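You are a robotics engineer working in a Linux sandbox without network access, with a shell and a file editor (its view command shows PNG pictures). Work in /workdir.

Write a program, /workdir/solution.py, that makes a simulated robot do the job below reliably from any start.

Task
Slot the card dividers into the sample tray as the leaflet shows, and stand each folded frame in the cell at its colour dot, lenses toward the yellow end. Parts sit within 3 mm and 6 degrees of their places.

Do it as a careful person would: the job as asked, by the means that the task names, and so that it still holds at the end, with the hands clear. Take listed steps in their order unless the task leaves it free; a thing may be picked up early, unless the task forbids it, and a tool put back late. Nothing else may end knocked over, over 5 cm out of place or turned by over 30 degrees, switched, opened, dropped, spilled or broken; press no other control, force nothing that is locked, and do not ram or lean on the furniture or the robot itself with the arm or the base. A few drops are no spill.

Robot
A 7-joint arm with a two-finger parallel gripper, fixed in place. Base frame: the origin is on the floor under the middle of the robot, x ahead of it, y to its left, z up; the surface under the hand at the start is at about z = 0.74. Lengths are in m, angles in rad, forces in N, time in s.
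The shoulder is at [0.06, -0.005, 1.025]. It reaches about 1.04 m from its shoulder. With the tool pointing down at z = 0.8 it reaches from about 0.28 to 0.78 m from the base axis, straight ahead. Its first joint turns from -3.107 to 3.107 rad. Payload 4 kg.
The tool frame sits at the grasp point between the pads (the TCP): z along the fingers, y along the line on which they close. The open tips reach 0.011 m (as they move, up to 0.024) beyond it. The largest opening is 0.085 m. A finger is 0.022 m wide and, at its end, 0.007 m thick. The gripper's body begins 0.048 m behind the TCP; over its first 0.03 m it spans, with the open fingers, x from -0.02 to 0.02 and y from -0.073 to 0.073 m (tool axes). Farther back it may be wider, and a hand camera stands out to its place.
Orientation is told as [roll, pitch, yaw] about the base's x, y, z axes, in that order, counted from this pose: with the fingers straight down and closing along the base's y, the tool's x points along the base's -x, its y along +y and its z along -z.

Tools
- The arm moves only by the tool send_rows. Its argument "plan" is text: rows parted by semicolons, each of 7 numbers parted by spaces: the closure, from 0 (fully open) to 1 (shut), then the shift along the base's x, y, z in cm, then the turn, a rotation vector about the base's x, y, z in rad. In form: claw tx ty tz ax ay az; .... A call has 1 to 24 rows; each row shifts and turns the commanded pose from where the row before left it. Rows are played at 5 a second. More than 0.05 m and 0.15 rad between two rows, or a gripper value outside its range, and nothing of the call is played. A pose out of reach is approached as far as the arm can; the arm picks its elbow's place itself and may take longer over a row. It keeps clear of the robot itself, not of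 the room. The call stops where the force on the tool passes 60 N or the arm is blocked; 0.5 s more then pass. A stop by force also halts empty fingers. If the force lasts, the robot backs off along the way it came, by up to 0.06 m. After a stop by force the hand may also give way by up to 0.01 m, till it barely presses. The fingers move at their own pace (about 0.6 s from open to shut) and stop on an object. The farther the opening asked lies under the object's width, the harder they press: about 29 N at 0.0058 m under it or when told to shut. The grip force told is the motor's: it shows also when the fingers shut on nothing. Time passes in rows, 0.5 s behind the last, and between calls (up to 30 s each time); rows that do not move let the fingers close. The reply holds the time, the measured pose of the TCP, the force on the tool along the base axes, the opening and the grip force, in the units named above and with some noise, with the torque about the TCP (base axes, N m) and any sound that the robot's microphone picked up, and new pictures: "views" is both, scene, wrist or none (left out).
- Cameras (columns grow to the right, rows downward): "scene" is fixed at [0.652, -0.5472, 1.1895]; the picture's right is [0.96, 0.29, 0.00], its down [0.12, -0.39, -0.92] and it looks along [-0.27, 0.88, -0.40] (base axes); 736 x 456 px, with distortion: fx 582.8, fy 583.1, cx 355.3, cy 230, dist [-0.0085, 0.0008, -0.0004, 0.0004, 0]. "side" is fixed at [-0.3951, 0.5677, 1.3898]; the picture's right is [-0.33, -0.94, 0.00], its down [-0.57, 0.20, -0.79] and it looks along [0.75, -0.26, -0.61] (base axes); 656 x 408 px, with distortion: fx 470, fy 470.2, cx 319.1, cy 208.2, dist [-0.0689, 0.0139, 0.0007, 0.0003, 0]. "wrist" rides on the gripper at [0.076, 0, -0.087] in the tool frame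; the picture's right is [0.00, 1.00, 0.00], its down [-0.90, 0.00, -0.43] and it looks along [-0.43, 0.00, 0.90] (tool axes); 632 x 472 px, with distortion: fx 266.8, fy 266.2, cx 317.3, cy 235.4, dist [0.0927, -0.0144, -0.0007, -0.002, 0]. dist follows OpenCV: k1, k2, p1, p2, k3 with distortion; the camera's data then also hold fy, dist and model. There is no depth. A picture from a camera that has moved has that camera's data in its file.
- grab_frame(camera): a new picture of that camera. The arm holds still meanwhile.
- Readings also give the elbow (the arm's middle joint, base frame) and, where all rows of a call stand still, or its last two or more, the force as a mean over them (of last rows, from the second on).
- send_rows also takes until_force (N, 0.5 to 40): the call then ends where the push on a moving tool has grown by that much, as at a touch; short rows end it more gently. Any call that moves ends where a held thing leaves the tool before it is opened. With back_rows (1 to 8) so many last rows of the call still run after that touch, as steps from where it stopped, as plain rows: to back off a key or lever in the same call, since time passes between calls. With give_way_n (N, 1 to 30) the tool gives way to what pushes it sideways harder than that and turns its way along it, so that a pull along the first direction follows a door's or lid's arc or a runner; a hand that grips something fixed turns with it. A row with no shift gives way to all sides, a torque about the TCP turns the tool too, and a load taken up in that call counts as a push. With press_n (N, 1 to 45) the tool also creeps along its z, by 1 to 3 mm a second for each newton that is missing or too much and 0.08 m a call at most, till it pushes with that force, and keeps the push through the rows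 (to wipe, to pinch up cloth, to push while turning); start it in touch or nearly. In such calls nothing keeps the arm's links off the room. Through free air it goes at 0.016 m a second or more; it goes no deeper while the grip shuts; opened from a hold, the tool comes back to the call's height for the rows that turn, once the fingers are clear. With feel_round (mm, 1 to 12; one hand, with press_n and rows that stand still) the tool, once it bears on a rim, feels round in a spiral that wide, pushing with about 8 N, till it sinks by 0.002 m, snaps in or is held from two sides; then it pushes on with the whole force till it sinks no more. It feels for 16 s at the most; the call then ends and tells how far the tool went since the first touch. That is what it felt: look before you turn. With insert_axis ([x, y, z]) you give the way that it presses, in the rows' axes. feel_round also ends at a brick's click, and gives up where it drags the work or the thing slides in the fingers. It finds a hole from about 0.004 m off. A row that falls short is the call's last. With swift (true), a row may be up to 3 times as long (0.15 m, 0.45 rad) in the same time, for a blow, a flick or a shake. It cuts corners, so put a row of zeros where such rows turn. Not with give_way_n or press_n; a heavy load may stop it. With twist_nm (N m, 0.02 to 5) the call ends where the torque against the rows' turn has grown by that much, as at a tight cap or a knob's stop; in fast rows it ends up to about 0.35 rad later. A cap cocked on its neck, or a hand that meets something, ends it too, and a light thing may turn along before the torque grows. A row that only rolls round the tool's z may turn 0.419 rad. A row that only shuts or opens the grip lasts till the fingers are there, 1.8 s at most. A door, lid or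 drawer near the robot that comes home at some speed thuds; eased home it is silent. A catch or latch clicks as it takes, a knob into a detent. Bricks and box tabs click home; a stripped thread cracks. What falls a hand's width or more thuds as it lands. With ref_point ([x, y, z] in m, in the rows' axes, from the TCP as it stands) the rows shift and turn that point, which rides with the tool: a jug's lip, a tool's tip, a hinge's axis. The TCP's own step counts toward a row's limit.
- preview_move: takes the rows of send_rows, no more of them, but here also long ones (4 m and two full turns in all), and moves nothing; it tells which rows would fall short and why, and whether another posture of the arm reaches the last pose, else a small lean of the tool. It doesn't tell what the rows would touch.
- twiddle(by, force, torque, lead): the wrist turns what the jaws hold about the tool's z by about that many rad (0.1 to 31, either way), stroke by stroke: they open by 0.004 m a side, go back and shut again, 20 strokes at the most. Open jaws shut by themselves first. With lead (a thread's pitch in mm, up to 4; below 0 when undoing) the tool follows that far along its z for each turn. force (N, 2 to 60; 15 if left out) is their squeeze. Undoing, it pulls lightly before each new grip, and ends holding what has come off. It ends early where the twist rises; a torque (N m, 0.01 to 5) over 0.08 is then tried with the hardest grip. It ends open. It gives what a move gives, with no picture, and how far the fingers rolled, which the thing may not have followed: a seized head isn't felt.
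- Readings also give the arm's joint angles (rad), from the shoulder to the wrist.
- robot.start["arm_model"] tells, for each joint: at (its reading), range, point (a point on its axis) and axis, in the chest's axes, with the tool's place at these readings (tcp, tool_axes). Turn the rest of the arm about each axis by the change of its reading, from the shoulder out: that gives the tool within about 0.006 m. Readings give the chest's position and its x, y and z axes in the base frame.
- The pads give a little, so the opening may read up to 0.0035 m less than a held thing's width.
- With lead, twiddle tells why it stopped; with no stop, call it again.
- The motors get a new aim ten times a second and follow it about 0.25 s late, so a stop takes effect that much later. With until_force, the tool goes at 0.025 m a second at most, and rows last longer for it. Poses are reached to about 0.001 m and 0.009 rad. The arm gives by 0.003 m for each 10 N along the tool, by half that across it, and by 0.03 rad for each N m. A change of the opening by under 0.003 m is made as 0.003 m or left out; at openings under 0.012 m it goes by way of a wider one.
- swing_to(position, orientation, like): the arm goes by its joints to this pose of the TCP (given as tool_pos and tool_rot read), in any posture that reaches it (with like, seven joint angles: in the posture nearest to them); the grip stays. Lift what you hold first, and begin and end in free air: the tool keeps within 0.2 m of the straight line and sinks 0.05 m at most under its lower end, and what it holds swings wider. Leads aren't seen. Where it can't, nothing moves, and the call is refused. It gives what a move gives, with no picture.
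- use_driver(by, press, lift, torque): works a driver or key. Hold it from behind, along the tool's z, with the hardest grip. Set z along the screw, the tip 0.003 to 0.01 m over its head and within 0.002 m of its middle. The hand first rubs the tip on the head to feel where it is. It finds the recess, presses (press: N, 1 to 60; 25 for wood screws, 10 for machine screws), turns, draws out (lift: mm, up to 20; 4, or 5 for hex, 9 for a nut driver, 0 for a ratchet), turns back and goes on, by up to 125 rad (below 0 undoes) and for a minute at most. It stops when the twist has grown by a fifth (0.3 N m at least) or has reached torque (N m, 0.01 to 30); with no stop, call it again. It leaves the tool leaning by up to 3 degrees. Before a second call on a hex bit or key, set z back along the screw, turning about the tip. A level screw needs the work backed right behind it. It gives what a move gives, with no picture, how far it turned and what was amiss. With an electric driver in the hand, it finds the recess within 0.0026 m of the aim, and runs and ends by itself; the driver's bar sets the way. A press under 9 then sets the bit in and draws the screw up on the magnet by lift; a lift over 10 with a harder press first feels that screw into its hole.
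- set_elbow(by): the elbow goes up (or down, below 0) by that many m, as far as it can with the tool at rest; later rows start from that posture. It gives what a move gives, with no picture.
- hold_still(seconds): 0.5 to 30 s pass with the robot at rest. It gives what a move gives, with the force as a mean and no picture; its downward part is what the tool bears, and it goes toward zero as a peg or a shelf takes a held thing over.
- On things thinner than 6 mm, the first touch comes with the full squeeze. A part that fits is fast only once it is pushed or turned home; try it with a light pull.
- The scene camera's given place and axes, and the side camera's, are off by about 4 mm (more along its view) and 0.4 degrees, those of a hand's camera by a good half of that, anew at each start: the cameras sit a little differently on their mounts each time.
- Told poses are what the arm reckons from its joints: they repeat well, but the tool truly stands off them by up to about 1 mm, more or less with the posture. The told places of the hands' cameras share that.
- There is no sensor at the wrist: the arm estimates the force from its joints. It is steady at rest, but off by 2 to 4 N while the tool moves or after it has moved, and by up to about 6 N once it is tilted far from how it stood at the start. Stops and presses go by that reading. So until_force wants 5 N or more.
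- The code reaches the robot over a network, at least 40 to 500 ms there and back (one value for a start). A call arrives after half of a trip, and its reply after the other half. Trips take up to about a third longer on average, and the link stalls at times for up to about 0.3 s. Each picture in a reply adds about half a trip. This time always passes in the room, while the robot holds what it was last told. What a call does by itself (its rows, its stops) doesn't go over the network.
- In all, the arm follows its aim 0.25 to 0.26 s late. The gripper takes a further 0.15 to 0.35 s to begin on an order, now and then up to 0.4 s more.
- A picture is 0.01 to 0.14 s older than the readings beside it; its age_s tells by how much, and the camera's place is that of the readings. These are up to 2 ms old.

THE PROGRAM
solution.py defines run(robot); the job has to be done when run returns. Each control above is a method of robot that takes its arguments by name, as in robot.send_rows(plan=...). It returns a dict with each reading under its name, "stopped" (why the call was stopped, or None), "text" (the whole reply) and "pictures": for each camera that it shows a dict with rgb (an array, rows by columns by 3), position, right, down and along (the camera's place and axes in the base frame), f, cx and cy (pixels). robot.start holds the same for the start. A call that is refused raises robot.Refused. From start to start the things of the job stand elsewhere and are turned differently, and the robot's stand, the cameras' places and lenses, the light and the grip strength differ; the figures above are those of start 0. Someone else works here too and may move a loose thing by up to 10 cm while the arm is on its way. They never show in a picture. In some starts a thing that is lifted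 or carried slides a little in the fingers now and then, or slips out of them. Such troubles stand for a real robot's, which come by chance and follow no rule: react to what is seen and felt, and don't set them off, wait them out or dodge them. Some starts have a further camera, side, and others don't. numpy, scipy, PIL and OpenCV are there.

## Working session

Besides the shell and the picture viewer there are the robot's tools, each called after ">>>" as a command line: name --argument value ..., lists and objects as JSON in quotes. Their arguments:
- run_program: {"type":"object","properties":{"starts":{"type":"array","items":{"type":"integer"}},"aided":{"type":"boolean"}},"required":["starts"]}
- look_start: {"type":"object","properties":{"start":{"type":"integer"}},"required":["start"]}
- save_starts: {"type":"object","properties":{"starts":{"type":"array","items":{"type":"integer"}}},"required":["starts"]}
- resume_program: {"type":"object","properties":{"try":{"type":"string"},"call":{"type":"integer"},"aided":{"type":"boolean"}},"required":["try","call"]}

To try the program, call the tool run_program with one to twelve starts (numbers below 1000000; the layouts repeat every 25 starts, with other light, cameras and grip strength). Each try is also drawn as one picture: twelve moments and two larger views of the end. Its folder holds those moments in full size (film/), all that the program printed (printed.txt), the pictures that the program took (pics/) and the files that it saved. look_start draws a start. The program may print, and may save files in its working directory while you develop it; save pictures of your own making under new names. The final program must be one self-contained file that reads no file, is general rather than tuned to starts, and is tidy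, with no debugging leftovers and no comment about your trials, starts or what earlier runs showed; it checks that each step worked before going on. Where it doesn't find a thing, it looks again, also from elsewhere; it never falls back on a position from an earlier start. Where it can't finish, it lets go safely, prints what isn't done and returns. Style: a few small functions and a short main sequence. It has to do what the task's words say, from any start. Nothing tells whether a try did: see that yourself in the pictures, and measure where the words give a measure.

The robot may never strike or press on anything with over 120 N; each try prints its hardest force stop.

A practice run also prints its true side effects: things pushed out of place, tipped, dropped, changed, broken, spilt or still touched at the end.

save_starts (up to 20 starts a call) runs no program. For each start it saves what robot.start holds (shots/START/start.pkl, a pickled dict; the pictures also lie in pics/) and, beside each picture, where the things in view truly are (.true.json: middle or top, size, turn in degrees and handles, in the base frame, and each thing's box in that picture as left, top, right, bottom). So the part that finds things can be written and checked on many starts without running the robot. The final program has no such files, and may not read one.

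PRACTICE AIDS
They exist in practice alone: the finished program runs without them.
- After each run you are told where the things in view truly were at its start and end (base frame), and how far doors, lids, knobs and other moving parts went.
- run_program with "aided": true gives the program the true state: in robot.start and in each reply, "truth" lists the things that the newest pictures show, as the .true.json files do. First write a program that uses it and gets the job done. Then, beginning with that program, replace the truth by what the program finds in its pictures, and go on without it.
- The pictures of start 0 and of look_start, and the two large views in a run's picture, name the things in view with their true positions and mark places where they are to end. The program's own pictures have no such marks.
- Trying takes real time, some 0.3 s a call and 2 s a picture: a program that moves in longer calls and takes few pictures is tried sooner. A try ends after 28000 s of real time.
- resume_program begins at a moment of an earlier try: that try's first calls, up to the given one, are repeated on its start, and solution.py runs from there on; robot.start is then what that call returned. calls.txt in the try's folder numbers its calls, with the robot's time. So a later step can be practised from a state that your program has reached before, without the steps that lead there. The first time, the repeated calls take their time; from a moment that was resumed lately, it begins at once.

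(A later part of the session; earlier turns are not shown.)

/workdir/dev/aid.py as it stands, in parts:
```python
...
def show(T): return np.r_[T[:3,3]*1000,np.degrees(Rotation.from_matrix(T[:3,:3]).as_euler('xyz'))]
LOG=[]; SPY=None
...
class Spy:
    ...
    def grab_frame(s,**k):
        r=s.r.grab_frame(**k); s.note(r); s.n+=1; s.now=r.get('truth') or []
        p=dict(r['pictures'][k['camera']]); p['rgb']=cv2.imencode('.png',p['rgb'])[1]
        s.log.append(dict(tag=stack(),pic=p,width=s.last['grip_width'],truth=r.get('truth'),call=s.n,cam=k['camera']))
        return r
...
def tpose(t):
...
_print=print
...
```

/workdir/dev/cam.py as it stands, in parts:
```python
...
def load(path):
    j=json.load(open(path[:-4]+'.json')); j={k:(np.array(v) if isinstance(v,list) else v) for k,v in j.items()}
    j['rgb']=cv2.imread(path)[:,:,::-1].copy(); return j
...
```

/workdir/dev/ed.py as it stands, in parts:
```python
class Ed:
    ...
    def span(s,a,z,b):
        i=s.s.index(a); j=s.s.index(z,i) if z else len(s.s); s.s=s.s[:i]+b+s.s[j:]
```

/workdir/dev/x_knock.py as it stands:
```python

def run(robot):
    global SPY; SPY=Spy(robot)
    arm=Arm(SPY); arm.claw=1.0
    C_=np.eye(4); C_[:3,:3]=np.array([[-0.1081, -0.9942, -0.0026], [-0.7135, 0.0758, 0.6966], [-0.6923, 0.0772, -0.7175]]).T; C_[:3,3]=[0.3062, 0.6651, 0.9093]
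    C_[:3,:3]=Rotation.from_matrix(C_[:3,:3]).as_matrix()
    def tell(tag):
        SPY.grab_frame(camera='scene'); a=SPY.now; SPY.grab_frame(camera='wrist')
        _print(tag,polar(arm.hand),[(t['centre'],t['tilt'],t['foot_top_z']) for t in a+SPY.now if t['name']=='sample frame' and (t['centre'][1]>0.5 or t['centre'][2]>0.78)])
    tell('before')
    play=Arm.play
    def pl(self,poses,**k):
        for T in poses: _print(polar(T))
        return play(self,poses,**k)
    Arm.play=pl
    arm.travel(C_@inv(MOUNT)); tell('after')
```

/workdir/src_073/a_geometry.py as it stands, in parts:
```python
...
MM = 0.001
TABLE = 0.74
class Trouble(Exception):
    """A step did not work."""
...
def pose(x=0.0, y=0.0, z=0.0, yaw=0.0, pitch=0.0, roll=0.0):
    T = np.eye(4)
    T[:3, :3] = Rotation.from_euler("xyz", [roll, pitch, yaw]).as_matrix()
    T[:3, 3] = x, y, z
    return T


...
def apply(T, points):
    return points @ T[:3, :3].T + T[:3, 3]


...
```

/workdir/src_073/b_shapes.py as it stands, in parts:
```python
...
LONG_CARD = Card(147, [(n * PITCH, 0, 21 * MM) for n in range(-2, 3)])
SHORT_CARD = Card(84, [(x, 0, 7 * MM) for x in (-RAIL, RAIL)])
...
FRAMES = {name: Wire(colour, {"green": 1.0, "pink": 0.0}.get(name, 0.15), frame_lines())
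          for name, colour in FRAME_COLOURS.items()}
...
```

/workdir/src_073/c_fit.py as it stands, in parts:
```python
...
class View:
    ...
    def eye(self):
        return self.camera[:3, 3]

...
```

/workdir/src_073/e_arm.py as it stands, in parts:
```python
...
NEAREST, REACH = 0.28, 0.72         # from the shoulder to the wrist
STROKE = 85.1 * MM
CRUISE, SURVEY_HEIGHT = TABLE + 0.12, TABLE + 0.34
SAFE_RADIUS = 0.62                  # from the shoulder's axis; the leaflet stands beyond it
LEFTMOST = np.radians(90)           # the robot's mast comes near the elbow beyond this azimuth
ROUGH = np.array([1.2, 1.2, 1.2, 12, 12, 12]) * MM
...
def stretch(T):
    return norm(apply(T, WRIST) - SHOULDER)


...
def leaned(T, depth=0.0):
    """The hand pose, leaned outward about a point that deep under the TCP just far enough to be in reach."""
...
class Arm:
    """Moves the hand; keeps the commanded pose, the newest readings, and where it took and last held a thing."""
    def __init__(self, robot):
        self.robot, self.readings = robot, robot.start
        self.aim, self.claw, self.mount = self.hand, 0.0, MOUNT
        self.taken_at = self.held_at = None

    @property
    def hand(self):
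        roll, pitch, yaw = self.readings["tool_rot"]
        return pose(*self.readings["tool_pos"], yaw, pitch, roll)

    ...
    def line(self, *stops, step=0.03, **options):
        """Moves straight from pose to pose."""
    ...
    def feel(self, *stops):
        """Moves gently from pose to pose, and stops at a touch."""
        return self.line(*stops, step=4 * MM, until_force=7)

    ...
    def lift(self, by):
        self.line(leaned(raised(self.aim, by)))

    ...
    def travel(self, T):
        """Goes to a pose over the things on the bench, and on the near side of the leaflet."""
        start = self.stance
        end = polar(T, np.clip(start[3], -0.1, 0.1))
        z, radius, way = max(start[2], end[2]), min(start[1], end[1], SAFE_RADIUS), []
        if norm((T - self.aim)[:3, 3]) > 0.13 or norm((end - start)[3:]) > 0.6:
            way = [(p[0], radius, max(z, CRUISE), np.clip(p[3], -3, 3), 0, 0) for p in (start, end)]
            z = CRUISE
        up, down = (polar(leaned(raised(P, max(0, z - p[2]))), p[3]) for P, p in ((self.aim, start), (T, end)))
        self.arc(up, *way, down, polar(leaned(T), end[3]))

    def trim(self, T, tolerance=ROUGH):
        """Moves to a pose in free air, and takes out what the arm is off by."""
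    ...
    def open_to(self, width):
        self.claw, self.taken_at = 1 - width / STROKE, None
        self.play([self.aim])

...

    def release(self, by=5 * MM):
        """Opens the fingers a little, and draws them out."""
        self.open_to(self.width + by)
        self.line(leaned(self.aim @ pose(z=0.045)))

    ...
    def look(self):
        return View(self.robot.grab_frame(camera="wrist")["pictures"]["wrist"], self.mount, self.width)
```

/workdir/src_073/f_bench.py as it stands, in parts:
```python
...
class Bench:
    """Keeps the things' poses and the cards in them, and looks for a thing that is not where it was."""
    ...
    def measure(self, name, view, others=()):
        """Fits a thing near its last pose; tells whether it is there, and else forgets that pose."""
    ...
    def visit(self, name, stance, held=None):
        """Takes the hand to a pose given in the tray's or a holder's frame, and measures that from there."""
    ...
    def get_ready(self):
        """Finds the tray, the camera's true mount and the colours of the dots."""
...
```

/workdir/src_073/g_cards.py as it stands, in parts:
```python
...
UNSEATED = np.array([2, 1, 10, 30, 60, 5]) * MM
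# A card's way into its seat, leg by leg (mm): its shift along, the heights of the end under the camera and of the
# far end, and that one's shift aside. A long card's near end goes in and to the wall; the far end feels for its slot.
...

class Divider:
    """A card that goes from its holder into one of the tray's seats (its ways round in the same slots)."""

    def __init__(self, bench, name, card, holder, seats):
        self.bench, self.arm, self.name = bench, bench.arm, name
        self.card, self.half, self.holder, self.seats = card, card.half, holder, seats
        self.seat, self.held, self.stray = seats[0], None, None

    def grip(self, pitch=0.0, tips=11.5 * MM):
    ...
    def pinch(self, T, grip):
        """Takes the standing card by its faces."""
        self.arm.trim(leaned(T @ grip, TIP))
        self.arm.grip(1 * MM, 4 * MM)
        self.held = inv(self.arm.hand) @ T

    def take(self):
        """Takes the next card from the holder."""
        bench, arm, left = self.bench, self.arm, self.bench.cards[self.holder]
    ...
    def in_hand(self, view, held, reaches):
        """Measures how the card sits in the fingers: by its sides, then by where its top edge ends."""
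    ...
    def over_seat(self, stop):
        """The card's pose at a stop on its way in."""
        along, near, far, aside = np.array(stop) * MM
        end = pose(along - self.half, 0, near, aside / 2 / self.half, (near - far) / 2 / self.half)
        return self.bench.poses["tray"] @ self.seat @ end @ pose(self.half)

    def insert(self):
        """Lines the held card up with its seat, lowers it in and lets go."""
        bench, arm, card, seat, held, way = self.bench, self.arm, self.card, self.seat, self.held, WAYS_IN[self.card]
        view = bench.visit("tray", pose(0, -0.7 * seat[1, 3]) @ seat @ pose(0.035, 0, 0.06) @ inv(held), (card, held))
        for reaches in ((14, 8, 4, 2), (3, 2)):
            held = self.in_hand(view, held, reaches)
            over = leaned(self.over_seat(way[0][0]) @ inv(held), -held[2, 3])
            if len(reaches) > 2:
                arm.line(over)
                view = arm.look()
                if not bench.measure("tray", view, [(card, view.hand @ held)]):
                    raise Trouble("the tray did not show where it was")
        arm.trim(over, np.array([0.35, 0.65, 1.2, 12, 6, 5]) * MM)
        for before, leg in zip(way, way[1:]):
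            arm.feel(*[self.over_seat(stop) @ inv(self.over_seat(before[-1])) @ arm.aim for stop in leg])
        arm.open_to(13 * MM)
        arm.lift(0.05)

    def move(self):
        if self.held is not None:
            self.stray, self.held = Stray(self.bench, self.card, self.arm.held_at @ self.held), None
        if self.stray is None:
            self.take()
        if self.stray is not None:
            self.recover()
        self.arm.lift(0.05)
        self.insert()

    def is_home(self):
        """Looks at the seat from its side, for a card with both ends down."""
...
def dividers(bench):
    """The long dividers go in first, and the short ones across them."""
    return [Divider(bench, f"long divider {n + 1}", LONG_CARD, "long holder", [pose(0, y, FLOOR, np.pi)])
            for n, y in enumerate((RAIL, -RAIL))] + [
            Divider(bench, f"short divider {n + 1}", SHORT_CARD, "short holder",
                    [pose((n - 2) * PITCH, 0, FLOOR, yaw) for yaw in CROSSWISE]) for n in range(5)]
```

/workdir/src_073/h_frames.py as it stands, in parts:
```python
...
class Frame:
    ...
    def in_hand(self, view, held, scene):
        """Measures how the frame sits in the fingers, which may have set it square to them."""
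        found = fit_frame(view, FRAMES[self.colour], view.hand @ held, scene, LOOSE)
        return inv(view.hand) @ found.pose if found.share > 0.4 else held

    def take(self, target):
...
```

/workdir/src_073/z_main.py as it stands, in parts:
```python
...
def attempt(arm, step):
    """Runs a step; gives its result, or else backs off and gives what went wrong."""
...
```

>>> resume_program --try "073_start348" --call 331 --aided true

```text
start 348: the program ran to its end; ended at 590 s after 6 calls; force stops 0; side effects: wj sample brown is still touched; wj sample brown arm b is still touched; picture: runs/075_start348/film.png
truly, at the start (base frame, m): sample tray middle [0.455, 0.503, 0.75], turned -36.0 degrees; long card divider middle [0.281, 0.345, 0.758], turned -45.0 degrees; long card divider middle [0.308, 0.371, 0.758], turned -45.0 degrees; short card divider middle [0.141, 0.719, 0.758], turned 59.0 degrees; short card divider middle [0.172, 0.701, 0.758], turned 59.0 degrees; short card divider middle [0.203, 0.683, 0.758], turned 59.0 degrees; short card divider middle [0.234, 0.664, 0.758], turned 59.0 degrees; short card divider middle [0.264, 0.646, 0.758], turned 59.0 degrees; sample frame middle [0.802, 0.332, 0.761], turned -18.0 degrees; sample frame middle [0.487, 0.198, 0.761], turned -139.0 degrees; sample frame middle [0.803, 0.192, 0.761], turned 35.0 degrees; sample frame middle [0.641, 0.071, 0.761], turned -84.0 degrees; sample frame middle [0.62, 0.328, 0.761], turned 61.0 degrees; sample frame middle [0.517, 0.144, 0.761], turned -141.0 degrees; right temple middle [0.518, 0.138, 0.766], turned to 0.0 degrees (shut 0.0, open 90.0); left temple middle [0.529, 0.135, 0.766], turned to 8.0 degrees (shut 8.0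, open 90.0)
truly, at the end (base frame, m): sample tray middle [0.456, 0.502, 0.75], turned -36.0 degrees; long card divider middle [0.419, 0.445, 0.758], turned 144.0 degrees; long card divider middle [0.506, 0.566, 0.758], turned 144.0 degrees; short card divider middle [0.543, 0.448, 0.758], turned 54.0 degrees; short card divider middle [0.503, 0.476, 0.758], turned 54.0 degrees; short card divider middle [0.463, 0.505, 0.758], turned 54.0 degrees; short card divider middle [0.423, 0.534, 0.758], turned 54.0 degrees; short card divider middle [0.382, 0.564, 0.758], turned 54.0 degrees; sample frame middle [0.357, 0.583, 0.765], turned -126.0 degrees; sample frame middle [0.397, 0.553, 0.765], turned -126.0 degrees; sample frame middle [0.203, 0.681, 0.818], turned 176.0 degrees; sample frame middle [0.641, 0.071, 0.761], turned -84.0 degrees; sample frame middle [0.62, 0.328, 0.761], turned 61.0 degrees; sample frame middle [0.517, 0.144, 0.761], turned -141.0 degrees; right temple middle [0.199, 0.676, 0.822], turned to 0.0 degrees (shut 0.0, open 90.0); left temple middle [0.205, 0.666, 0.822], turned to 8.0 degrees (shut 8.0, open 90.0)
truly, parts that move: right temple turns from 0 (shut) to 90 (open) degrees: 0 at the start, 0 to 0 on the way, 0 at the end; left temple turns from 8 (shut) to 90 (open) degrees: 8 at the start, 8 to 8 on the way, 8 at the end
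before [ 0.26  0.76  0.85 -2.82 -0.2  -0.  ] [([0.357, 0.583, 0.765], 0, [0.744, 0.787]), ([0.397, 0.553, 0.765], 0, [0.744, 0.787]), ([0.801, 0.19, 0.812], 8, [0.781, 0.842]), ([0.357, 0.583, 0.765], 0, [0.744, 0.787]), ([0.397, 0.553, 0.765], 0, [0.744, 0.787]), ([0.801, 0.19, 0.812], 8, [0.781, 0.842])]
[ 0.26  0.76  0.86 -2.82 -0.2  -0.01]
[ 0.26  0.73  0.86 -2.82 -0.15 -0.  ]
[ 0.26  0.69  0.86 -2.82 -0.1  -0.  ]
[ 0.26  0.66  0.86 -2.82 -0.05 -0.  ]
[ 0.26  0.62  0.86 -2.82  0.    0.  ]
[ 0.32  0.62  0.86 -2.75  0.    0.  ]
[ 0.38  0.62  0.86 -2.67  0.    0.  ]
[ 0.44  0.62  0.86 -2.6   0.    0.  ]
[ 0.5   0.62  0.86 -2.52  0.    0.  ]
[ 0.56  0.62  0.86 -2.45  0.    0.  ]
[ 0.62  0.62  0.86 -2.37  0.    0.  ]
[ 0.68  0.62  0.86 -2.29  0.    0.  ]
[ 0.74  0.62  0.86 -2.22  0.    0.  ]
[ 0.81  0.62  0.86 -2.14  0.    0.  ]
[ 0.87  0.62  0.86 -2.07  0.    0.  ]
[ 0.93  0.62  0.86 -1.99  0.    0.  ]
[ 0.99  0.62  0.86 -1.92  0.    0.  ]
[ 1.05  0.62  0.86 -1.84  0.    0.  ]
[ 1.11  0.62  0.86 -1.77  0.    0.  ]
[ 1.17  0.62  0.86 -1.69  0.    0.  ]
[ 1.23  0.62  0.86 -1.61  0.    0.  ]
[ 1.29  0.62  0.86 -1.54  0.    0.  ]
[ 1.36  0.62  0.86 -1.46  0.    0.  ]
[ 1.36  0.64  0.86 -1.46 -0.11 -0.01]
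[ 1.36  0.67  0.86 -1.46 -0.22 -0.01]
[ 1.36  0.69  0.86 -1.46 -0.32 -0.02]
[ 1.36  0.69  0.85 -1.46 -0.33 -0.  ]
after [ 1.35  0.69  0.85 -1.46 -0.32  0.  ] [([0.357, 0.583, 0.765], 0, [0.744, 0.787]), ([0.397, 0.553, 0.765], 0, [0.744, 0.787]), ([0.204, 0.681, 0.817], 0, [0.795, 0.839]), ([0.357, 0.583, 0.765], 0, [0.744, 0.787]), ([0.397, 0.553, 0.765], 0, [0.744, 0.787]), ([0.203, 0.681, 0.818], 0, [0.796, 0.84])]
```

```bash
cd /workdir && python3 - <<'EOF'
import json,re
p=json.load(open('runs/073_start348/pics/393_wrist.json'))
s=open('dev/x_knock.py').read()
s=re.sub(r"C_=np.eye\(4\).*\n", f"C_=np.eye(4); C_[:3,:3]=np.array({[p['right'],p['down'],p['along']]}).T; C_[:3,3]={p['position']}\n", s,1)
open('dev/x_knock.py','w').write(s)
EOF
python3 dev/build.py src/z_main.py dev/aid.py dev/x_knock.py
```

```text
<stdin>:4: DeprecationWarning: 'count' is passed as positional argument
```

>>> resume_program --try "073_start348" --call 352 --aided true

```text
start 348: the program ran to its end; ended at 618 s after 5 calls; force stops 0; side effects: wj sample brown is still touched; wj sample brown arm b is still touched; picture: runs/076_start348/film.png
truly, at the start (base frame, m): sample tray middle [0.455, 0.503, 0.75], turned -36.0 degrees; long card divider middle [0.281, 0.345, 0.758], turned -45.0 degrees; long card divider middle [0.308, 0.371, 0.758], turned -45.0 degrees; short card divider middle [0.141, 0.719, 0.758], turned 59.0 degrees; short card divider middle [0.172, 0.701, 0.758], turned 59.0 degrees; short card divider middle [0.203, 0.683, 0.758], turned 59.0 degrees; short card divider middle [0.234, 0.664, 0.758], turned 59.0 degrees; short card divider middle [0.264, 0.646, 0.758], turned 59.0 degrees; sample frame middle [0.802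, 0.332, 0.761], turned -18.0 degrees; sample frame middle [0.487, 0.198, 0.761], turned -139.0 degrees; sample frame middle [0.803, 0.192, 0.761], turned 35.0 degrees; sample frame middle [0.641, 0.071, 0.761], turned -84.0 degrees; sample frame middle [0.62, 0.328, 0.761], turned 61.0 degrees; sample frame middle [0.517, 0.144, 0.761], turned -141.0 degrees; right temple middle [0.518, 0.138, 0.766], turned to 0.0 degrees (shut 0.0, open 90.0); left temple middle [0.529, 0.135, 0.766], turned to 8.0 degrees (shut 8.0, open 90.0)
truly, at the end (base frame, m): sample tray middle [0.456, 0.502, 0.75], turned -36.0 degrees; long card divider middle [0.419, 0.445, 0.758], turned 144.0 degrees; long card divider middle [0.506, 0.566, 0.758], turned 144.0 degrees; short card divider middle [0.543, 0.448, 0.758], turned 54.0 degrees; short card divider middle [0.503, 0.476, 0.758], turned 54.0 degrees; short card divider middle [0.463, 0.505, 0.758], turned 54.0 degrees; short card divider middle [0.423, 0.534, 0.758], turned 54.0 degrees; short card divider middle [0.382, 0.564, 0.758], turned 54.0 degrees; sample frame middle [0.352, 0.587, 0.761], turned -126.0 degrees; sample frame middle [0.391, 0.558, 0.766], turned -126.0 degrees; sample frame middle [0.437, 0.525, 0.805], turned -125.0 degrees; sample frame middle [0.641, 0.071, 0.761], turned -84.0 degrees; sample frame middle [0.62, 0.328, 0.761], turned 61.0 degrees; sample frame middle [0.517, 0.144, 0.761], turned -141.0 degrees; right temple middle [0.438, 0.518, 0.808], turned to 0.0 degrees (shut 0.0, open 90.0); left temple middle [0.45, 0.518, 0.809], turned to 8.0 degrees (shut 8.0, open 90.0)
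truly, parts that move: right temple turns from 0 (shut) to 90 (open) degrees: 0 at the start, 0 to 0 on the way, 0 at the end; left temple turns from 8 (shut) to 90 (open) degrees: 8 at the start, 8 to 8 on the way, 8 at the end
before [ 1.36  0.69  0.86 -1.45 -0.   -0.  ] [([0.352, 0.587, 0.761], 55, [0.744, 0.779]), ([0.391, 0.558, 0.766], 20, [0.744, 0.789]), ([0.205, 0.683, 0.832], 7, [0.803, 0.862]), ([0.352, 0.587, 0.761], 55, [0.744, 0.779]), ([0.391, 0.558, 0.766], 20, [0.744, 0.789]), ([0.205, 0.683, 0.832], 7, [0.802, 0.862])]
[ 1.36  0.69  0.86 -1.45 -0.   -0.  ]
[ 1.36  0.66  0.86 -1.45 -0.   -0.  ]
[ 1.36  0.62  0.86 -1.45  0.    0.  ]
[ 1.33  0.62  0.86 -1.35  0.    0.  ]
[ 1.3   0.62  0.86 -1.25  0.    0.  ]
[ 1.27  0.62  0.86 -1.15  0.    0.  ]
[ 1.24  0.62  0.86 -1.05  0.    0.  ]
[ 1.21  0.62  0.86 -0.95  0.    0.  ]
[ 1.18  0.62  0.86 -0.85  0.    0.  ]
[ 1.15  0.62  0.86 -0.75  0.    0.  ]
[ 1.12  0.62  0.86 -0.65  0.    0.  ]
[ 1.09  0.62  0.86 -0.55  0.    0.  ]
[ 1.06  0.62  0.86 -0.44  0.    0.  ]
[ 1.03  0.62  0.86 -0.34  0.    0.  ]
[ 1.    0.62  0.86 -0.24  0.    0.  ]
[ 0.97  0.62  0.86 -0.14  0.    0.  ]
[ 0.94  0.62  0.86 -0.04  0.    0.  ]
[ 0.94  0.64  0.86 -0.04  0.    0.  ]
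[ 0.94  0.64  0.83 -0.04  0.    0.  ]
after [ 0.94  0.64  0.83 -0.04  0.    0.  ] [([0.352, 0.587, 0.761], 55, [0.744, 0.779]), ([0.391, 0.558, 0.766], 20, [0.744, 0.789]), ([0.437, 0.525, 0.805], 7, [0.775, 0.834]), ([0.352, 0.587, 0.761], 55, [0.744, 0.779]), ([0.391, 0.558, 0.766], 20, [0.744, 0.789]), ([0.437, 0.525, 0.805], 7, [0.775, 0.834])]
```

```bash
cd /workdir && cat > dev/x_peek.py <<'EOF'

def run(robot):
    global SPY; SPY=Spy(robot)
    SPY.grab_frame(camera='scene')
    _print([(t['centre'],t['tilt'],t['foot_top_z']) for t in SPY.now if t['name']=='sample frame' and (t['centre'][1]>0.5 or t['centre'][2]>0.78)])
EOF
python3 dev/build.py src/z_main.py dev/aid.py dev/x_peek.py; grep -n "feel" runs/074_start344/log.txt | head; sed -n 38,52p runs/074_start344/calls.txt
```

```text
19:43 16 insert/feel z 52.7 F [0.0, 2.1, 2.7] w 2.3 None 
20:46 18 insert/feel z 52.9 F [-2.4, 3.8, 4.2] w 2.3 None 
21:49 20 insert/feel z 51.3 F [-1.1, 3.3, 5.1] w 2.3 None 
40:72 28 insert/feel z 51.2 F [1.5, 2.5, 1.3] w 2.3 None 
41:75 30 insert/feel z 52.2 F [-0.7, 3.2, 0.4] w 2.3 None 
42:78 32 insert/feel z 48.2 F [-3.9, 2.9, 2.5] w 2.3 None 
38 116.4 s send_rows
39 116.8 s grab_frame
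40 118.1 s send_rows
41 119.1 s send_rows
42 119.5 s grab_frame
43 121.0 s send_rows
44 121.3 s grab_frame
45 121.8 s grab_frame
46 123.1 s send_rows
47 123.4 s grab_frame
48 123.8 s grab_frame
49 126.4 s send_rows
50 126.7 s grab_frame
51 129.3 s send_rows
52 130.6 s send_rows
```

>>> resume_program --try "073_start348" --call 333 --aided true

```text
start 348: the program ran to its end; ended at 589 s after 1 calls; force stops 0; side effects: wj sample brown is still touched; wj sample brown arm b is still touched; picture: runs/077_start348/film.png
truly, at the start (base frame, m): sample tray middle [0.455, 0.503, 0.75], turned -36.0 degrees; long card divider middle [0.281, 0.345, 0.758], turned -45.0 degrees; long card divider middle [0.308, 0.371, 0.758], turned -45.0 degrees; short card divider middle [0.141, 0.719, 0.758], turned 59.0 degrees; short card divider middle [0.172, 0.701, 0.758], turned 59.0 degrees; short card divider middle [0.203, 0.683, 0.758], turned 59.0 degrees; short card divider middle [0.234, 0.664, 0.758], turned 59.0 degrees; short card divider middle [0.264, 0.646, 0.758], turned 59.0 degrees; sample frame middle [0.802, 0.332, 0.761], turned -18.0 degrees; sample frame middle [0.487, 0.198, 0.761], turned -139.0 degrees; sample frame middle [0.803, 0.192, 0.761], turned 35.0 degrees; sample frame middle [0.641, 0.071, 0.761], turned -84.0 degrees; sample frame middle [0.62, 0.328, 0.761], turned 61.0 degrees; sample frame middle [0.517, 0.144, 0.761], turned -141.0 degrees; right temple middle [0.518, 0.138, 0.766], turned to 0.0 degrees (shut 0.0, open 90.0); left temple middle [0.529, 0.135, 0.766], turned to 8.0 degrees (shut 8.0, open 90.0)
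truly, at the end (base frame, m): sample tray middle [0.456, 0.502, 0.75], turned -36.0 degrees; long card divider middle [0.419, 0.445, 0.758], turned 144.0 degrees; long card divider middle [0.506, 0.566, 0.758], turned 144.0 degrees; short card divider middle [0.543, 0.448, 0.758], turned 54.0 degrees; short card divider middle [0.503, 0.476, 0.758], turned 54.0 degrees; short card divider middle [0.463, 0.505, 0.758], turned 54.0 degrees; short card divider middle [0.423, 0.534, 0.758], turned 54.0 degrees; short card divider middle [0.382, 0.564, 0.758], turned 54.0 degrees; sample frame middle [0.352, 0.587, 0.761], turned -126.0 degrees; sample frame middle [0.391, 0.558, 0.766], turned -126.0 degrees; sample frame middle [0.202, 0.682, 0.818], turned 176.0 degrees; sample frame middle [0.641, 0.071, 0.761], turned -84.0 degrees; sample frame middle [0.62, 0.328, 0.761], turned 61.0 degrees; sample frame middle [0.517, 0.144, 0.761], turned -141.0 degrees; right temple middle [0.198, 0.677, 0.822], turned to -0.0 degrees (shut 0.0, open 90.0); left temple middle [0.204, 0.666, 0.822], turned to 8.0 degrees (shut 8.0, open 90.0)
truly, parts that move: right temple turns from 0 (shut) to 90 (open) degrees: 0 at the start, 0 to 0 on the way, -0 at the end; left temple turns from 8 (shut) to 90 (open) degrees: 8 at the start, 8 to 8 on the way, 8 at the end
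[([0.352, 0.587, 0.761], 55, [0.744, 0.779]), ([0.391, 0.558, 0.766], 20, [0.744, 0.789]), ([0.203, 0.681, 0.818], 0, [0.796, 0.839])]
```

```bash
cd /workdir && cat > dev/x_wall.py <<'EOF'

def run(robot):
    global SPY; SPY=Spy(robot)
    arm=Arm(SPY); arm.claw=1.0
    T=pose(.587,.464,TABLE,np.radians(-54))@pose(.004,.007)
    def tell(tag):
        arm.look()
        tr=[t for t in SPY.now if t['name']=='sample tray'][0]; cs=[t for t in SPY.now if t['name']=='long card divider']
        c=min(cs,key=lambda t:norm(np.subtract(t['centre'],arm.hand[:3,3])))
        _print(tag,'tray',tr['centre'],tr['yaw'],'card',apply(inv(tpose(tr)),np.array(c['centre']))/MM,c['foot_top_z'],'hand',show(inv(T)@arm.hand),'F',np.array(SPY.last['contact_force'])@T[:3,:3],'stretch %.3f'%stretch(arm.hand),np.array(SPY.last['joint angles']).round(4).tolist())
    tell('start')
    for k in range(4):
        r=arm.feel(pose(*1.5*MM*T[:3,0])@arm.aim); tell(str(r))
EOF
python3 dev/build.py src/z_main.py dev/aid.py dev/x_wall.py
```

```text
(no output)
```

>>> resume_program --try "074_start344" --call 46 --aided true

```text
start 344: the program ran to its end; ended at 129 s after 9 calls; force stops 0; side effects: wj long0 is still touched; picture: runs/078_start344/film.png
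truly, at the start (base frame, m): sample tray middle [0.587, 0.464, 0.75], turned -54.0 degrees; long card divider middle [0.433, 0.307, 0.758], turned -38.0 degrees; long card divider middle [0.457, 0.336, 0.758], turned -38.0 degrees; short card divider middle [0.255, 0.672, 0.758], turned 43.0 degrees; short card divider middle [0.28, 0.646, 0.758], turned 43.0 degrees; short card divider middle [0.305, 0.619, 0.758], turned 43.0 degrees; short card divider middle [0.329, 0.593, 0.758], turned 43.0 degrees; short card divider middle [0.354, 0.567, 0.758], turned 43.0 degrees; sample frame middle [0.744, 0.314, 0.761], turned -122.0 degrees; sample frame middle [0.629, 0.189, 0.761], turned 46.0 degrees; sample frame middle [0.892, 0.14, 0.761], turned -24.0 degrees; sample frame middle [0.746, -0.007, 0.761], turned -35.0 degrees; sample frame middle [0.779, 0.247, 0.761], turned 36.0 degrees; sample frame middle [0.68, 0.127, 0.761], turned 67.0 degrees; long divider holder middle [0.445, 0.322, 0.746], turned -38.0 degrees; steel test ball middle [0.228, 0.478, 0.752], turned -35.0 degrees
truly, at the end (base frame, m): sample tray middle [0.589, 0.462, 0.75], turned -55.0 degrees; long card divider middle [0.653, 0.504, 0.773], turned -54.0 degrees; long card divider middle [0.457, 0.336, 0.758], turned -38.0 degrees; short card divider middle [0.255, 0.672, 0.758], turned 43.0 degrees; short card divider middle [0.28, 0.646, 0.758], turned 43.0 degrees; short card divider middle [0.305, 0.619, 0.758], turned 43.0 degrees; short card divider middle [0.329, 0.593, 0.758], turned 43.0 degrees; short card divider middle [0.354, 0.567, 0.758], turned 43.0 degrees; sample frame middle [0.744, 0.314, 0.761], turned -122.0 degrees; sample frame middle [0.629, 0.189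, 0.761], turned 46.0 degrees; sample frame middle [0.892, 0.14, 0.761], turned -24.0 degrees; sample frame middle [0.746, -0.007, 0.761], turned -35.0 degrees; sample frame middle [0.779, 0.247, 0.761], turned 36.0 degrees; sample frame middle [0.68, 0.127, 0.761], turned 67.0 degrees; right temple middle [0.747, 0.308, 0.766], turned to 0.0 degrees (shut 0.0, open 90.0); left temple middle [0.758, 0.309, 0.766], turned to 8.0 degrees (shut 8.0, open 90.0)
truly, parts that move: right temple turns from 0 (shut) to 90 (open) degrees: 0 at the start, 0 to 0 on the way, 0 at the end; left temple turns from 8 (shut) to 90 (open) degrees: 8 at the start, 8 to 8 on the way, 8 at the end
start tray [0.587, 0.464, 0.75] -54.0 card [-1.76 69.24 34.  ] [0.755, 0.793] hand [  59.12   65.93   52.8   -10.83   -2.18 -179.38] F [-4.48  0.29  4.2 ] stretch 0.718 [0.728, 1.3, 0.618, 0.456, -0.668, 1.286, -1.391]
True tray [0.587, 0.464, 0.75] -54.0 card [-0.36 69.46 34.  ] [0.755, 0.793] hand [  59.4    65.97   53.    -10.71   -2.41 -179.43] F [-5.04 -0.3   4.  ] stretch 0.718 [0.726, 1.302, 0.616, 0.452, -0.67, 1.29, -1.389]
True tray [0.587, 0.464, 0.75] -54.0 card [-0.36 69.46 34.  ] [0.755, 0.793] hand [  59.68   66.02   53.    -10.71   -2.41 -179.43] F [-6.29 -1.    4.6 ] stretch 0.718 [0.724, 1.302, 0.616, 0.449, -0.67, 1.29, -1.391]
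True tray [0.587, 0.464, 0.75] -54.0 card [-0.36 69.46 34.  ] [0.755, 0.794] hand [  60.2    65.88   53.1   -10.83   -2.52 -179.32] F [-6.78 -0.14  4.  ] stretch 0.718 [0.723, 1.302, 0.614, 0.452, -0.67, 1.288, -1.388]
True tray [0.589, 0.462, 0.75] -55.0 card [-1.7  69.52 33.  ] [0.755, 0.79] hand [  63.02   65.69   52.1   -10.71   -2.46 -179.38] F [-6.29  0.86  3.6 ] stretch 0.718 [0.717, 1.304, 0.613, 0.45, -0.67, 1.29, -1.386]
```

```bash
cd /workdir/dev && python3 - <<'EOF'
from ed import Ed
with Ed('src/e_arm.py') as e:
    e('''        self.taken_at = self.held_at = None

''','''        self.taken_at, self.held_at, self.hang = None, None, 0.0

''')
    e('''        z, radius, way = max(start[2], end[2]), min(start[1], end[1], SAFE_RADIUS), []
        if norm((T - self.aim)[:3, 3]) > 0.13 or norm((end - start)[3:]) > 0.6:
            way = [(p[0], radius, max(z, CRUISE), np.clip(p[3], -3, 3), 0, 0) for p in (start, end)]
            z = CRUISE
''','''        z, radius, way = max(start[2], end[2]), min(start[1], end[1], SAFE_RADIUS), []
        if norm((T - self.aim)[:3, 3]) > 0.13 or norm((end - start)[3:]) > 0.6:
            cruise = max(CRUISE, HEADROOM + self.hang)
            way = [(p[0], radius, max(z, cruise), np.clip(p[3], -3, 3), 0, 0) for p in (start, end)]
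            z = cruise
''')
    e('''CRUISE, SURVEY_HEIGHT = TABLE + 0.12, TABLE + 0.34
''','''CRUISE, SURVEY_HEIGHT = TABLE + 0.12, TABLE + 0.34
HEADROOM = TABLE + 0.08             # a carried thing stays above this height
''')
    e('''        self.claw, self.taken_at = 1 - width / STROKE, None
''','''        self.claw, self.taken_at, self.hang = 1 - width / STROKE, None, 0.0
''')
    e('''    def release(self, by=5 * MM):''','''    def note_load(self, shape, held):
        """Keeps how far a held thing hangs under the level hand."""
        self.hang = -apply(held, shape.points)[:, 2].min()

    def release(self, by=5 * MM):''')
with Ed('src/h_frames.py') as e:
    e('''        return inv(view.hand) @ found.pose if found.share > 0.4 else held
''','''        held = inv(view.hand) @ found.pose if found.share > 0.4 else held
        self.arm.note_load(FRAMES[self.colour], held)
        return held
''')
with Ed('src/g_cards.py') as e:
    e.span("# A card's way into its seat","class Divider",'''# A stop on a card's way into its seat (mm): its shift along, the heights of the end under the camera and of the far
# end, and that one's shift aside.
ABOVE = {SHORT_CARD: (0, 32, 32, 0), LONG_CARD: (2, 21, 31, 0)}


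def way_in(card, lean):
    """The stops, leg by leg. A long card's near end goes in and to the wall, and its far end feels for the slot."""
    if card is SHORT_CARD:
        return [[(0, 0.5, 0.5, 0)]]
    near = 16 - 0.6 / max(lean, 0.1)        # a leaning card jams if it goes deeper
    search = [(-2, near, 14.5 - k / 2, 2.5 * side) for k, side in enumerate((0, 1, 1, 0, -1, -1, 0))]
    return [[(2, near, near + 10, 0)], [(-2, near, near + 10, 0)], [*search, (-2, 8, 8, 0)]]


def within_reach(T, held):
    """The hand for a held card's pose; where that is too far, the card leans about its foot."""
    roll = min(np.radians(range(-18, 19)),
               key=lambda roll: max(stretch(T @ pose(roll=roll) @ inv(held)), REACH) + abs(roll) / 5)
    return leaned(T @ pose(roll=roll) @ inv(held), -held[2, 3])


''')
    e('''        self.held = inv(self.arm.hand) @ T

''','''        self.held = inv(self.arm.hand) @ T
        self.arm.note_load(self.card, self.held)

''')
    e.span('''    def insert(self):''','''    def move(self):''','''    def lower_in(self, held):
        """Feels its way into the seat; where friction in the slot keeps the card from the wall, it is sent on."""
        arm, last = self.arm, ABOVE[self.card]
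        for leg in way_in(self.card, abs((arm.hand @ held)[2, 1])):
            arm.feel(*[self.over_seat(stop) @ inv(self.over_seat(last)) @ arm.aim for stop in leg])
            to_wall, last = leg[-1][0] < last[0], leg[-1]
            for _ in range(3):
                if to_wall and (inv(self.over_seat(last)) @ arm.hand @ held)[0, 3] > 1.5 * MM:
                    arm.feel(arm.aim @ held @ pose(-2 * MM) @ inv(held))

    def insert(self):
        """Lines the held card up with its seat, lowers it in and lets go."""
        bench, arm, card, seat, held = self.bench, self.arm, self.card, self.seat, self.held
        view = bench.visit("tray", pose(0, -0.7 * seat[1, 3]) @ seat @ pose(0.035, 0, 0.06) @ inv(held), (card, held))
        for reaches in ((14, 8, 4, 2), (3, 2)):
            held = self.in_hand(view, held, reaches)
            over = within_reach(self.over_seat(ABOVE[card]), held)
            if len(reaches) > 2:
                arm.line(over)
                view = arm.look()
                if not bench.measure("tray", view, [(card, view.hand @ held)]):
                    raise Trouble("the tray did not show where it was")
        arm.trim(over, np.array([0.35, 0.65, 1.2, 12, 6, 5]) * MM)
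        self.lower_in(held)
        arm.open_to(13 * MM)
        arm.lift(0.05)

''')
EOF
cat > x_first.py <<'EOF'

def run(robot):
    global SPY; SPY=Spy(robot)
    arm=Arm(SPY); bench=Bench(arm)
    try:
        bench.get_ready()
        low=Divider.lower_in; feel=Arm.feel; cur=[]
        def l(self,held):
            cur[:]=[self,held]; r=low(self,held); cur.clear(); return r
        def f(self,*s):
            r=feel(self,*s)
            if cur:
                d,held=cur; T=inv(bench.poses['tray']@d.seat)@arm.hand@held
                _print(' ',r,'near',apply(T,np.array([-.147,0,0]))/MM+[147,0,0],'far',apply(T,np.array([.147,0,0]))/MM-[147,0,0],'roll %.1f'%show(T)[3],'F',np.array(SPY.last['contact_force'])@(bench.poses['tray']@d.seat)[:3,:3])
            return r
        Arm.feel=f; Divider.lower_in=l
        d=dividers(bench)[0]
        for _ in range(3):
            attempt(arm,d.move); ok=d.is_home(); _print(ok)
            if ok: break
    finally:
        open('log.txt','w').write('\n'.join(LOG)+'\n')
EOF
cd .. && python3 dev/build.py src/z_main.py dev/aid.py dev/x_first.py && awk 'length>120' src/*.py
```

```text
(no output)
```

>>> run_program --starts '[344,119,244,269]'

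```text
start 344: the program ran to its end; ended at 146 s after 50 calls; force stops 0; side effects: none; picture: runs/079_start344/film.png
truly, at the start (base frame, m): sample tray middle [0.587, 0.464, 0.75], turned -54.0 degrees; long card divider middle [0.433, 0.307, 0.758], turned -38.0 degrees; long card divider middle [0.457, 0.336, 0.758], turned -38.0 degrees; short card divider middle [0.255, 0.672, 0.758], turned 43.0 degrees; short card divider middle [0.28, 0.646, 0.758], turned 43.0 degrees; short card divider middle [0.305, 0.619, 0.758], turned 43.0 degrees; short card divider middle [0.329, 0.593, 0.758], turned 43.0 degrees; short card divider middle [0.354, 0.567, 0.758], turned 43.0 degrees; sample frame middle [0.744, 0.314, 0.761], turned -122.0 degrees; sample frame middle [0.629, 0.189, 0.761], turned 46.0 degrees; sample frame middle [0.892, 0.14, 0.761], turned -24.0 degrees; sample frame middle [0.746, -0.007, 0.761], turned -35.0 degrees; sample frame middle [0.779, 0.247, 0.761], turned 36.0 degrees; sample frame middle [0.68, 0.127, 0.761], turned 67.0 degrees; long divider holder middle [0.445, 0.322, 0.746], turned -38.0 degrees; steel test ball middle [0.228, 0.478, 0.752], turned -35.0 degrees
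truly, at the end (base frame, m): sample tray middle [0.588, 0.462, 0.75], turned -55.0 degrees; long card divider middle [0.656, 0.506, 0.758], turned -55.0 degrees; long card divider middle [0.457, 0.336, 0.758], turned -38.0 degrees; short card divider middle [0.255, 0.672, 0.758], turned 43.0 degrees; short card divider middle [0.28, 0.646, 0.758], turned 43.0 degrees; short card divider middle [0.305, 0.619, 0.758], turned 43.0 degrees; short card divider middle [0.329, 0.593, 0.758], turned 43.0 degrees; short card divider middle [0.354, 0.567, 0.758], turned 43.0 degrees; sample frame middle [0.744, 0.314, 0.761], turned -122.0 degrees; sample frame middle [0.629, 0.189, 0.761], turned 46.0 degrees; sample frame middle [0.892, 0.14, 0.761], turned -24.0 degrees; sample frame middle [0.746, -0.007, 0.761], turned -35.0 degrees; sample frame middle [0.779, 0.247, 0.761], turned 36.0 degrees; sample frame middle [0.68, 0.127, 0.761], turned 67.0 degrees; leaflet middle [0.818, 0.594, 0.873], turned -41.0 degrees; right temple middle [0.747, 0.308, 0.766], turned to 0.0 degrees (shut 0.0, open 90.0)
truly, parts that move: right temple turns from 0 (shut) to 90 (open) degrees: 0 at the start, 0 to 0 on the way, 0 at the end; left temple turns from 8 (shut) to 90 (open) degrees: 8 at the start, 8 to 8 on the way, 8 at the end
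  True near [ 2.72 -0.4  12.8 ] far [ 2.5   0.17 24.03] roll -11.1 F [-0.37 -0.35  1.1 ]
  True near [-0.27 -0.38 12.51] far [-0.51 -0.1  24.33] roll -11.0 F [ 5.02 -0.92  0.8 ]
  True near [-1.27 -0.08 13.13] far [-1.52 -0.39 25.24] roll -11.0 F [ 4.55 -0.71  0.9 ]
  True near [-3.21 -0.19 11.56] far [-3.21 -1.98 11.03] roll -11.1 F [ 2.82 -0.19  3.1 ]
True

start 119: the program ran to its end; ended at 151 s after 49 calls; force stops 0; side effects: none; picture: runs/079_start119/film.png
truly, at the start (base frame, m): sample tray middle [0.587, 0.464, 0.75], turned -54.0 degrees; long card divider middle [0.433, 0.307, 0.758], turned -38.0 degrees; long card divider middle [0.457, 0.337, 0.758], turned -38.0 degrees; short card divider middle [0.255, 0.672, 0.758], turned 43.0 degrees; short card divider middle [0.28, 0.646, 0.758], turned 43.0 degrees; short card divider middle [0.304, 0.62, 0.758], turned 43.0 degrees; short card divider middle [0.329, 0.593, 0.758], turned 43.0 degrees; short card divider middle [0.354, 0.567, 0.758], turned 43.0 degrees; sample frame middle [0.744, 0.315, 0.761], turned -122.0 degrees; sample frame middle [0.629, 0.189, 0.761], turned 46.0 degrees; sample frame middle [0.892, 0.14, 0.761], turned -24.0 degrees; sample frame middle [0.746, -0.006, 0.761], turned -35.0 degrees; sample frame middle [0.779, 0.247, 0.761], turned 36.0 degrees; sample frame middle [0.68, 0.128, 0.761], turned 67.0 degrees; left temple middle [0.616, 0.197, 0.766], turned to 8.0 degrees (shut 8.0, open 90.0); right temple middle [0.627, 0.195, 0.766], turned to 0.0 degrees (shut 0.0, open 90.0)
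truly, at the end (base frame, m): sample tray middle [0.588, 0.462, 0.75], turned -55.0 degrees; long card divider middle [0.433, 0.307, 0.758], turned -38.0 degrees; long card divider middle [0.656, 0.506, 0.758], turned -55.0 degrees; short card divider middle [0.255, 0.672, 0.758], turned 43.0 degrees; short card divider middle [0.28, 0.646, 0.758], turned 43.0 degrees; short card divider middle [0.304, 0.62, 0.758], turned 43.0 degrees; short card divider middle [0.329, 0.593, 0.758], turned 43.0 degrees; short card divider middle [0.354, 0.567, 0.758], turned 43.0 degrees; sample frame middle [0.744, 0.315, 0.761], turned -122.0 degrees; sample frame middle [0.629, 0.189, 0.761], turned 46.0 degrees; sample frame middle [0.892, 0.14, 0.761], turned -24.0 degrees; sample frame middle [0.746, -0.006, 0.761], turned -35.0 degrees; sample frame middle [0.779, 0.247, 0.761], turned 36.0 degrees; sample frame middle [0.68, 0.128, 0.761], turned 67.0 degrees; leaflet middle [0.818, 0.594, 0.873], turned -41.0 degrees; right temple middle [0.746, 0.309, 0.766], turned to 0.0 degrees (shut 0.0, open 90.0)
truly, parts that move: left temple turns from 8 (shut) to 90 (open) degrees: 8 at the start, 8 to 8 on the way, 8 at the end; right temple turns from 0 (shut) to 90 (open) degrees: 0 at the start, 0 to 0 on the way, 0 at the end
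  True near [ 1.65 -0.8  12.66] far [ 1.48 -0.54 22.46] roll -11.2 F [ 1.73 -2.22 -1.7 ]
  True near [-0.1  -0.68 12.21] far [-0.3   0.16 23.18] roll -11.2 F [ 4.28 -1.59 -0.2 ]
  True near [-1.3  -0.78 12.61] far [-1.52 -0.53 23.88] roll -11.1 F [ 4.    0.09 -0.1 ]
  True near [-3.08 -0.32 11.53] far [-3.08 -1.53 11.03] roll -11.2 F [4.21 1.41 3.6 ]
True

start 244: the program ran to its end; ended at 130 s after 49 calls; force stops 0; side effects: none; picture: runs/079_start244/film.png
truly, at the start (base frame, m): sample tray middle [0.587, 0.464, 0.75], turned -54.0 degrees; long card divider middle [0.433, 0.307, 0.758], turned -38.0 degrees; long card divider middle [0.457, 0.336, 0.758], turned -38.0 degrees; short card divider middle [0.255, 0.672, 0.758], turned 43.0 degrees; short card divider middle [0.28, 0.646, 0.758], turned 43.0 degrees; short card divider middle [0.305, 0.619, 0.758], turned 43.0 degrees; short card divider middle [0.329, 0.593, 0.758], turned 43.0 degrees; short card divider middle [0.354, 0.567, 0.758], turned 43.0 degrees; sample frame middle [0.744, 0.314, 0.761], turned -122.0 degrees; sample frame middle [0.629, 0.189, 0.761], turned 46.0 degrees; sample frame middle [0.892, 0.14, 0.761], turned -24.0 degrees; sample frame middle [0.746, -0.007, 0.761], turned -35.0 degrees; sample frame middle [0.779, 0.247, 0.761], turned 36.0 degrees; sample frame middle [0.68, 0.127, 0.761], turned 67.0 degrees; long divider holder middle [0.445, 0.322, 0.746], turned -38.0 degrees; left temple middle [0.616, 0.197, 0.766], turned to 8.0 degrees (shut 8.0, open 90.0)
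truly, at the end (base frame, m): sample tray middle [0.587, 0.463, 0.75], turned -54.0 degrees; long card divider middle [0.655, 0.507, 0.758], turned -54.0 degrees; long card divider middle [0.457, 0.336, 0.758], turned -38.0 degrees; short card divider middle [0.255, 0.672, 0.758], turned 43.0 degrees; short card divider middle [0.28, 0.646, 0.758], turned 43.0 degrees; short card divider middle [0.305, 0.619, 0.758], turned 43.0 degrees; short card divider middle [0.329, 0.593, 0.758], turned 43.0 degrees; short card divider middle [0.354, 0.567, 0.758], turned 43.0 degrees; sample frame middle [0.744, 0.314, 0.761], turned -122.0 degrees; sample frame middle [0.629, 0.189, 0.761], turned 46.0 degrees; sample frame middle [0.892, 0.14, 0.761], turned -24.0 degrees; sample frame middle [0.746, -0.007, 0.761], turned -35.0 degrees; sample frame middle [0.779, 0.247, 0.761], turned 36.0 degrees; sample frame middle [0.68, 0.127, 0.761], turned 67.0 degrees; leaflet middle [0.818, 0.594, 0.873], turned -41.0 degrees; right temple middle [0.747, 0.308, 0.766], turned to 0.0 degrees (shut 0.0, open 90.0)
truly, parts that move: left temple turns from 8 (shut) to 90 (open) degrees: 8 at the start, 8 to 8 on the way, 8 at the end; right temple turns from 0 (shut) to 90 (open) degrees: 0 at the start, 0 to 0 on the way, 0 at the end
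  True near [ 2.17 -0.46 13.14] far [ 2.   -0.61 23.04] roll -11.1 F [ 0.63 -3.05  0.1 ]
  True near [-0.87  0.09 13.28] far [-1.07 -0.35 24.06] roll -11.0 F [ 4.31 -1.89 -0.8 ]
  True near [-1.38  0.28 11.78] far [-1.39 -0.75 10.51] roll -11.0 F [ 4.   -1.29  2.8 ]
True

start 269: the program ran to its end; ended at 139 s after 51 calls; force stops 0; side effects: none; picture: runs/079_start269/film.png
truly, at the start (base frame, m): sample tray middle [0.587, 0.464, 0.75], turned -54.0 degrees; long card divider middle [0.433, 0.307, 0.758], turned -38.0 degrees; long card divider middle [0.457, 0.336, 0.758], turned -38.0 degrees; short card divider middle [0.255, 0.672, 0.758], turned 43.0 degrees; short card divider middle [0.28, 0.646, 0.758], turned 43.0 degrees; short card divider middle [0.305, 0.619, 0.758], turned 43.0 degrees; short card divider middle [0.329, 0.593, 0.758], turned 43.0 degrees; short card divider middle [0.354, 0.567, 0.758], turned 43.0 degrees; sample frame middle [0.744, 0.314, 0.761], turned -122.0 degrees; sample frame middle [0.629, 0.189, 0.761], turned 46.0 degrees; sample frame middle [0.892, 0.14, 0.761], turned -24.0 degrees; sample frame middle [0.746, -0.007, 0.761], turned -35.0 degrees; sample frame middle [0.779, 0.247, 0.761], turned 36.0 degrees; sample frame middle [0.68, 0.127, 0.761], turned 67.0 degrees; left temple middle [0.665, 0.13, 0.766], turned to 8.0 degrees (shut 8.0, open 90.0); right temple middle [0.677, 0.133, 0.766], turned to 0.0 degrees (shut 0.0, open 90.0)
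truly, at the end (base frame, m): sample tray middle [0.588, 0.463, 0.75], turned -54.0 degrees; long card divider middle [0.433, 0.306, 0.758], turned -38.0 degrees; long card divider middle [0.656, 0.506, 0.758], turned -54.0 degrees; short card divider middle [0.255, 0.672, 0.758], turned 43.0 degrees; short card divider middle [0.28, 0.646, 0.758], turned 43.0 degrees; short card divider middle [0.305, 0.619, 0.758], turned 43.0 degrees; short card divider middle [0.329, 0.593, 0.758], turned 43.0 degrees; short card divider middle [0.354, 0.567, 0.758], turned 43.0 degrees; sample frame middle [0.744, 0.314, 0.761], turned -122.0 degrees; sample frame middle [0.629, 0.189, 0.761], turned 46.0 degrees; sample frame middle [0.892, 0.14, 0.761], turned -24.0 degrees; sample frame middle [0.746, -0.007, 0.761], turned -35.0 degrees; sample frame middle [0.779, 0.247, 0.761], turned 36.0 degrees; sample frame middle [0.68, 0.127, 0.761], turned 67.0 degrees; leaflet middle [0.818, 0.594, 0.873], turned -41.0 degrees; right temple middle [0.747, 0.308, 0.766], turned to 0.0 degrees (shut 0.0, open 90.0)
truly, parts that move: left temple turns from 8 (shut) to 90 (open) degrees: 8 at the start, 8 to 8 on the way, 8 at the end; right temple turns from 0 (shut) to 90 (open) degrees: 0 at the start, 0 to 0 on the way, 0 at the end
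25 10 SEARCH get_ready 9 []
  True near [ 2.9  -0.16 13.02] far [ 2.77  0.21 21.91] roll -11.1 F [-0.81 -0.77 -0.5 ]
  True near [ 0.08 -0.16 12.5 ] far [-0.1  -0.09 22.86] roll -11.2 F [ 2.85  1.39 -1.4 ]
  True near [-0.71  0.01 12.53] far [-0.92 -0.5  23.48] roll -11.2 F [ 4.99  1.45 -0.3 ]
  True near [-1.74  0.38 11.26] far [-1.74 -1.02 10.75] roll -11.1 F [2.5  2.27 2.5 ]
True
```

```bash
cd /workdir/dev && python3 - <<'EOF'
from ed import Ed
with Ed('src/g_cards.py') as e:
    e('''[0, 3] > 1.5 * MM:
                    arm.feel(arm.aim @ held @ pose(-2 * MM) @ inv(held))''','''[0, 3] > 1.7 * MM:
                    arm.feel(arm.aim @ held @ pose(-1.5 * MM) @ inv(held))''')
with Ed('src/e_arm.py') as e:
    e('''    """Moves the hand; keeps the commanded pose, the newest readings, and where it took and last held a thing."""''','''    """Moves the hand; keeps the commanded pose, the newest readings, and what it knows of a held thing."""''')
EOF
cd .. && python3 dev/build.py && awk 'length>120' solution.py; cp solution.py dev/solution_080.py; rm -rf src_080; cp -r src src_080; md5sum solution.py; python3 -m pyflakes solution.py 2>&1 | head
```

```text
b0ebc9630fddf53aee921d60ed1f8c4a  solution.py
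python3.13: No module named pyflakes
```

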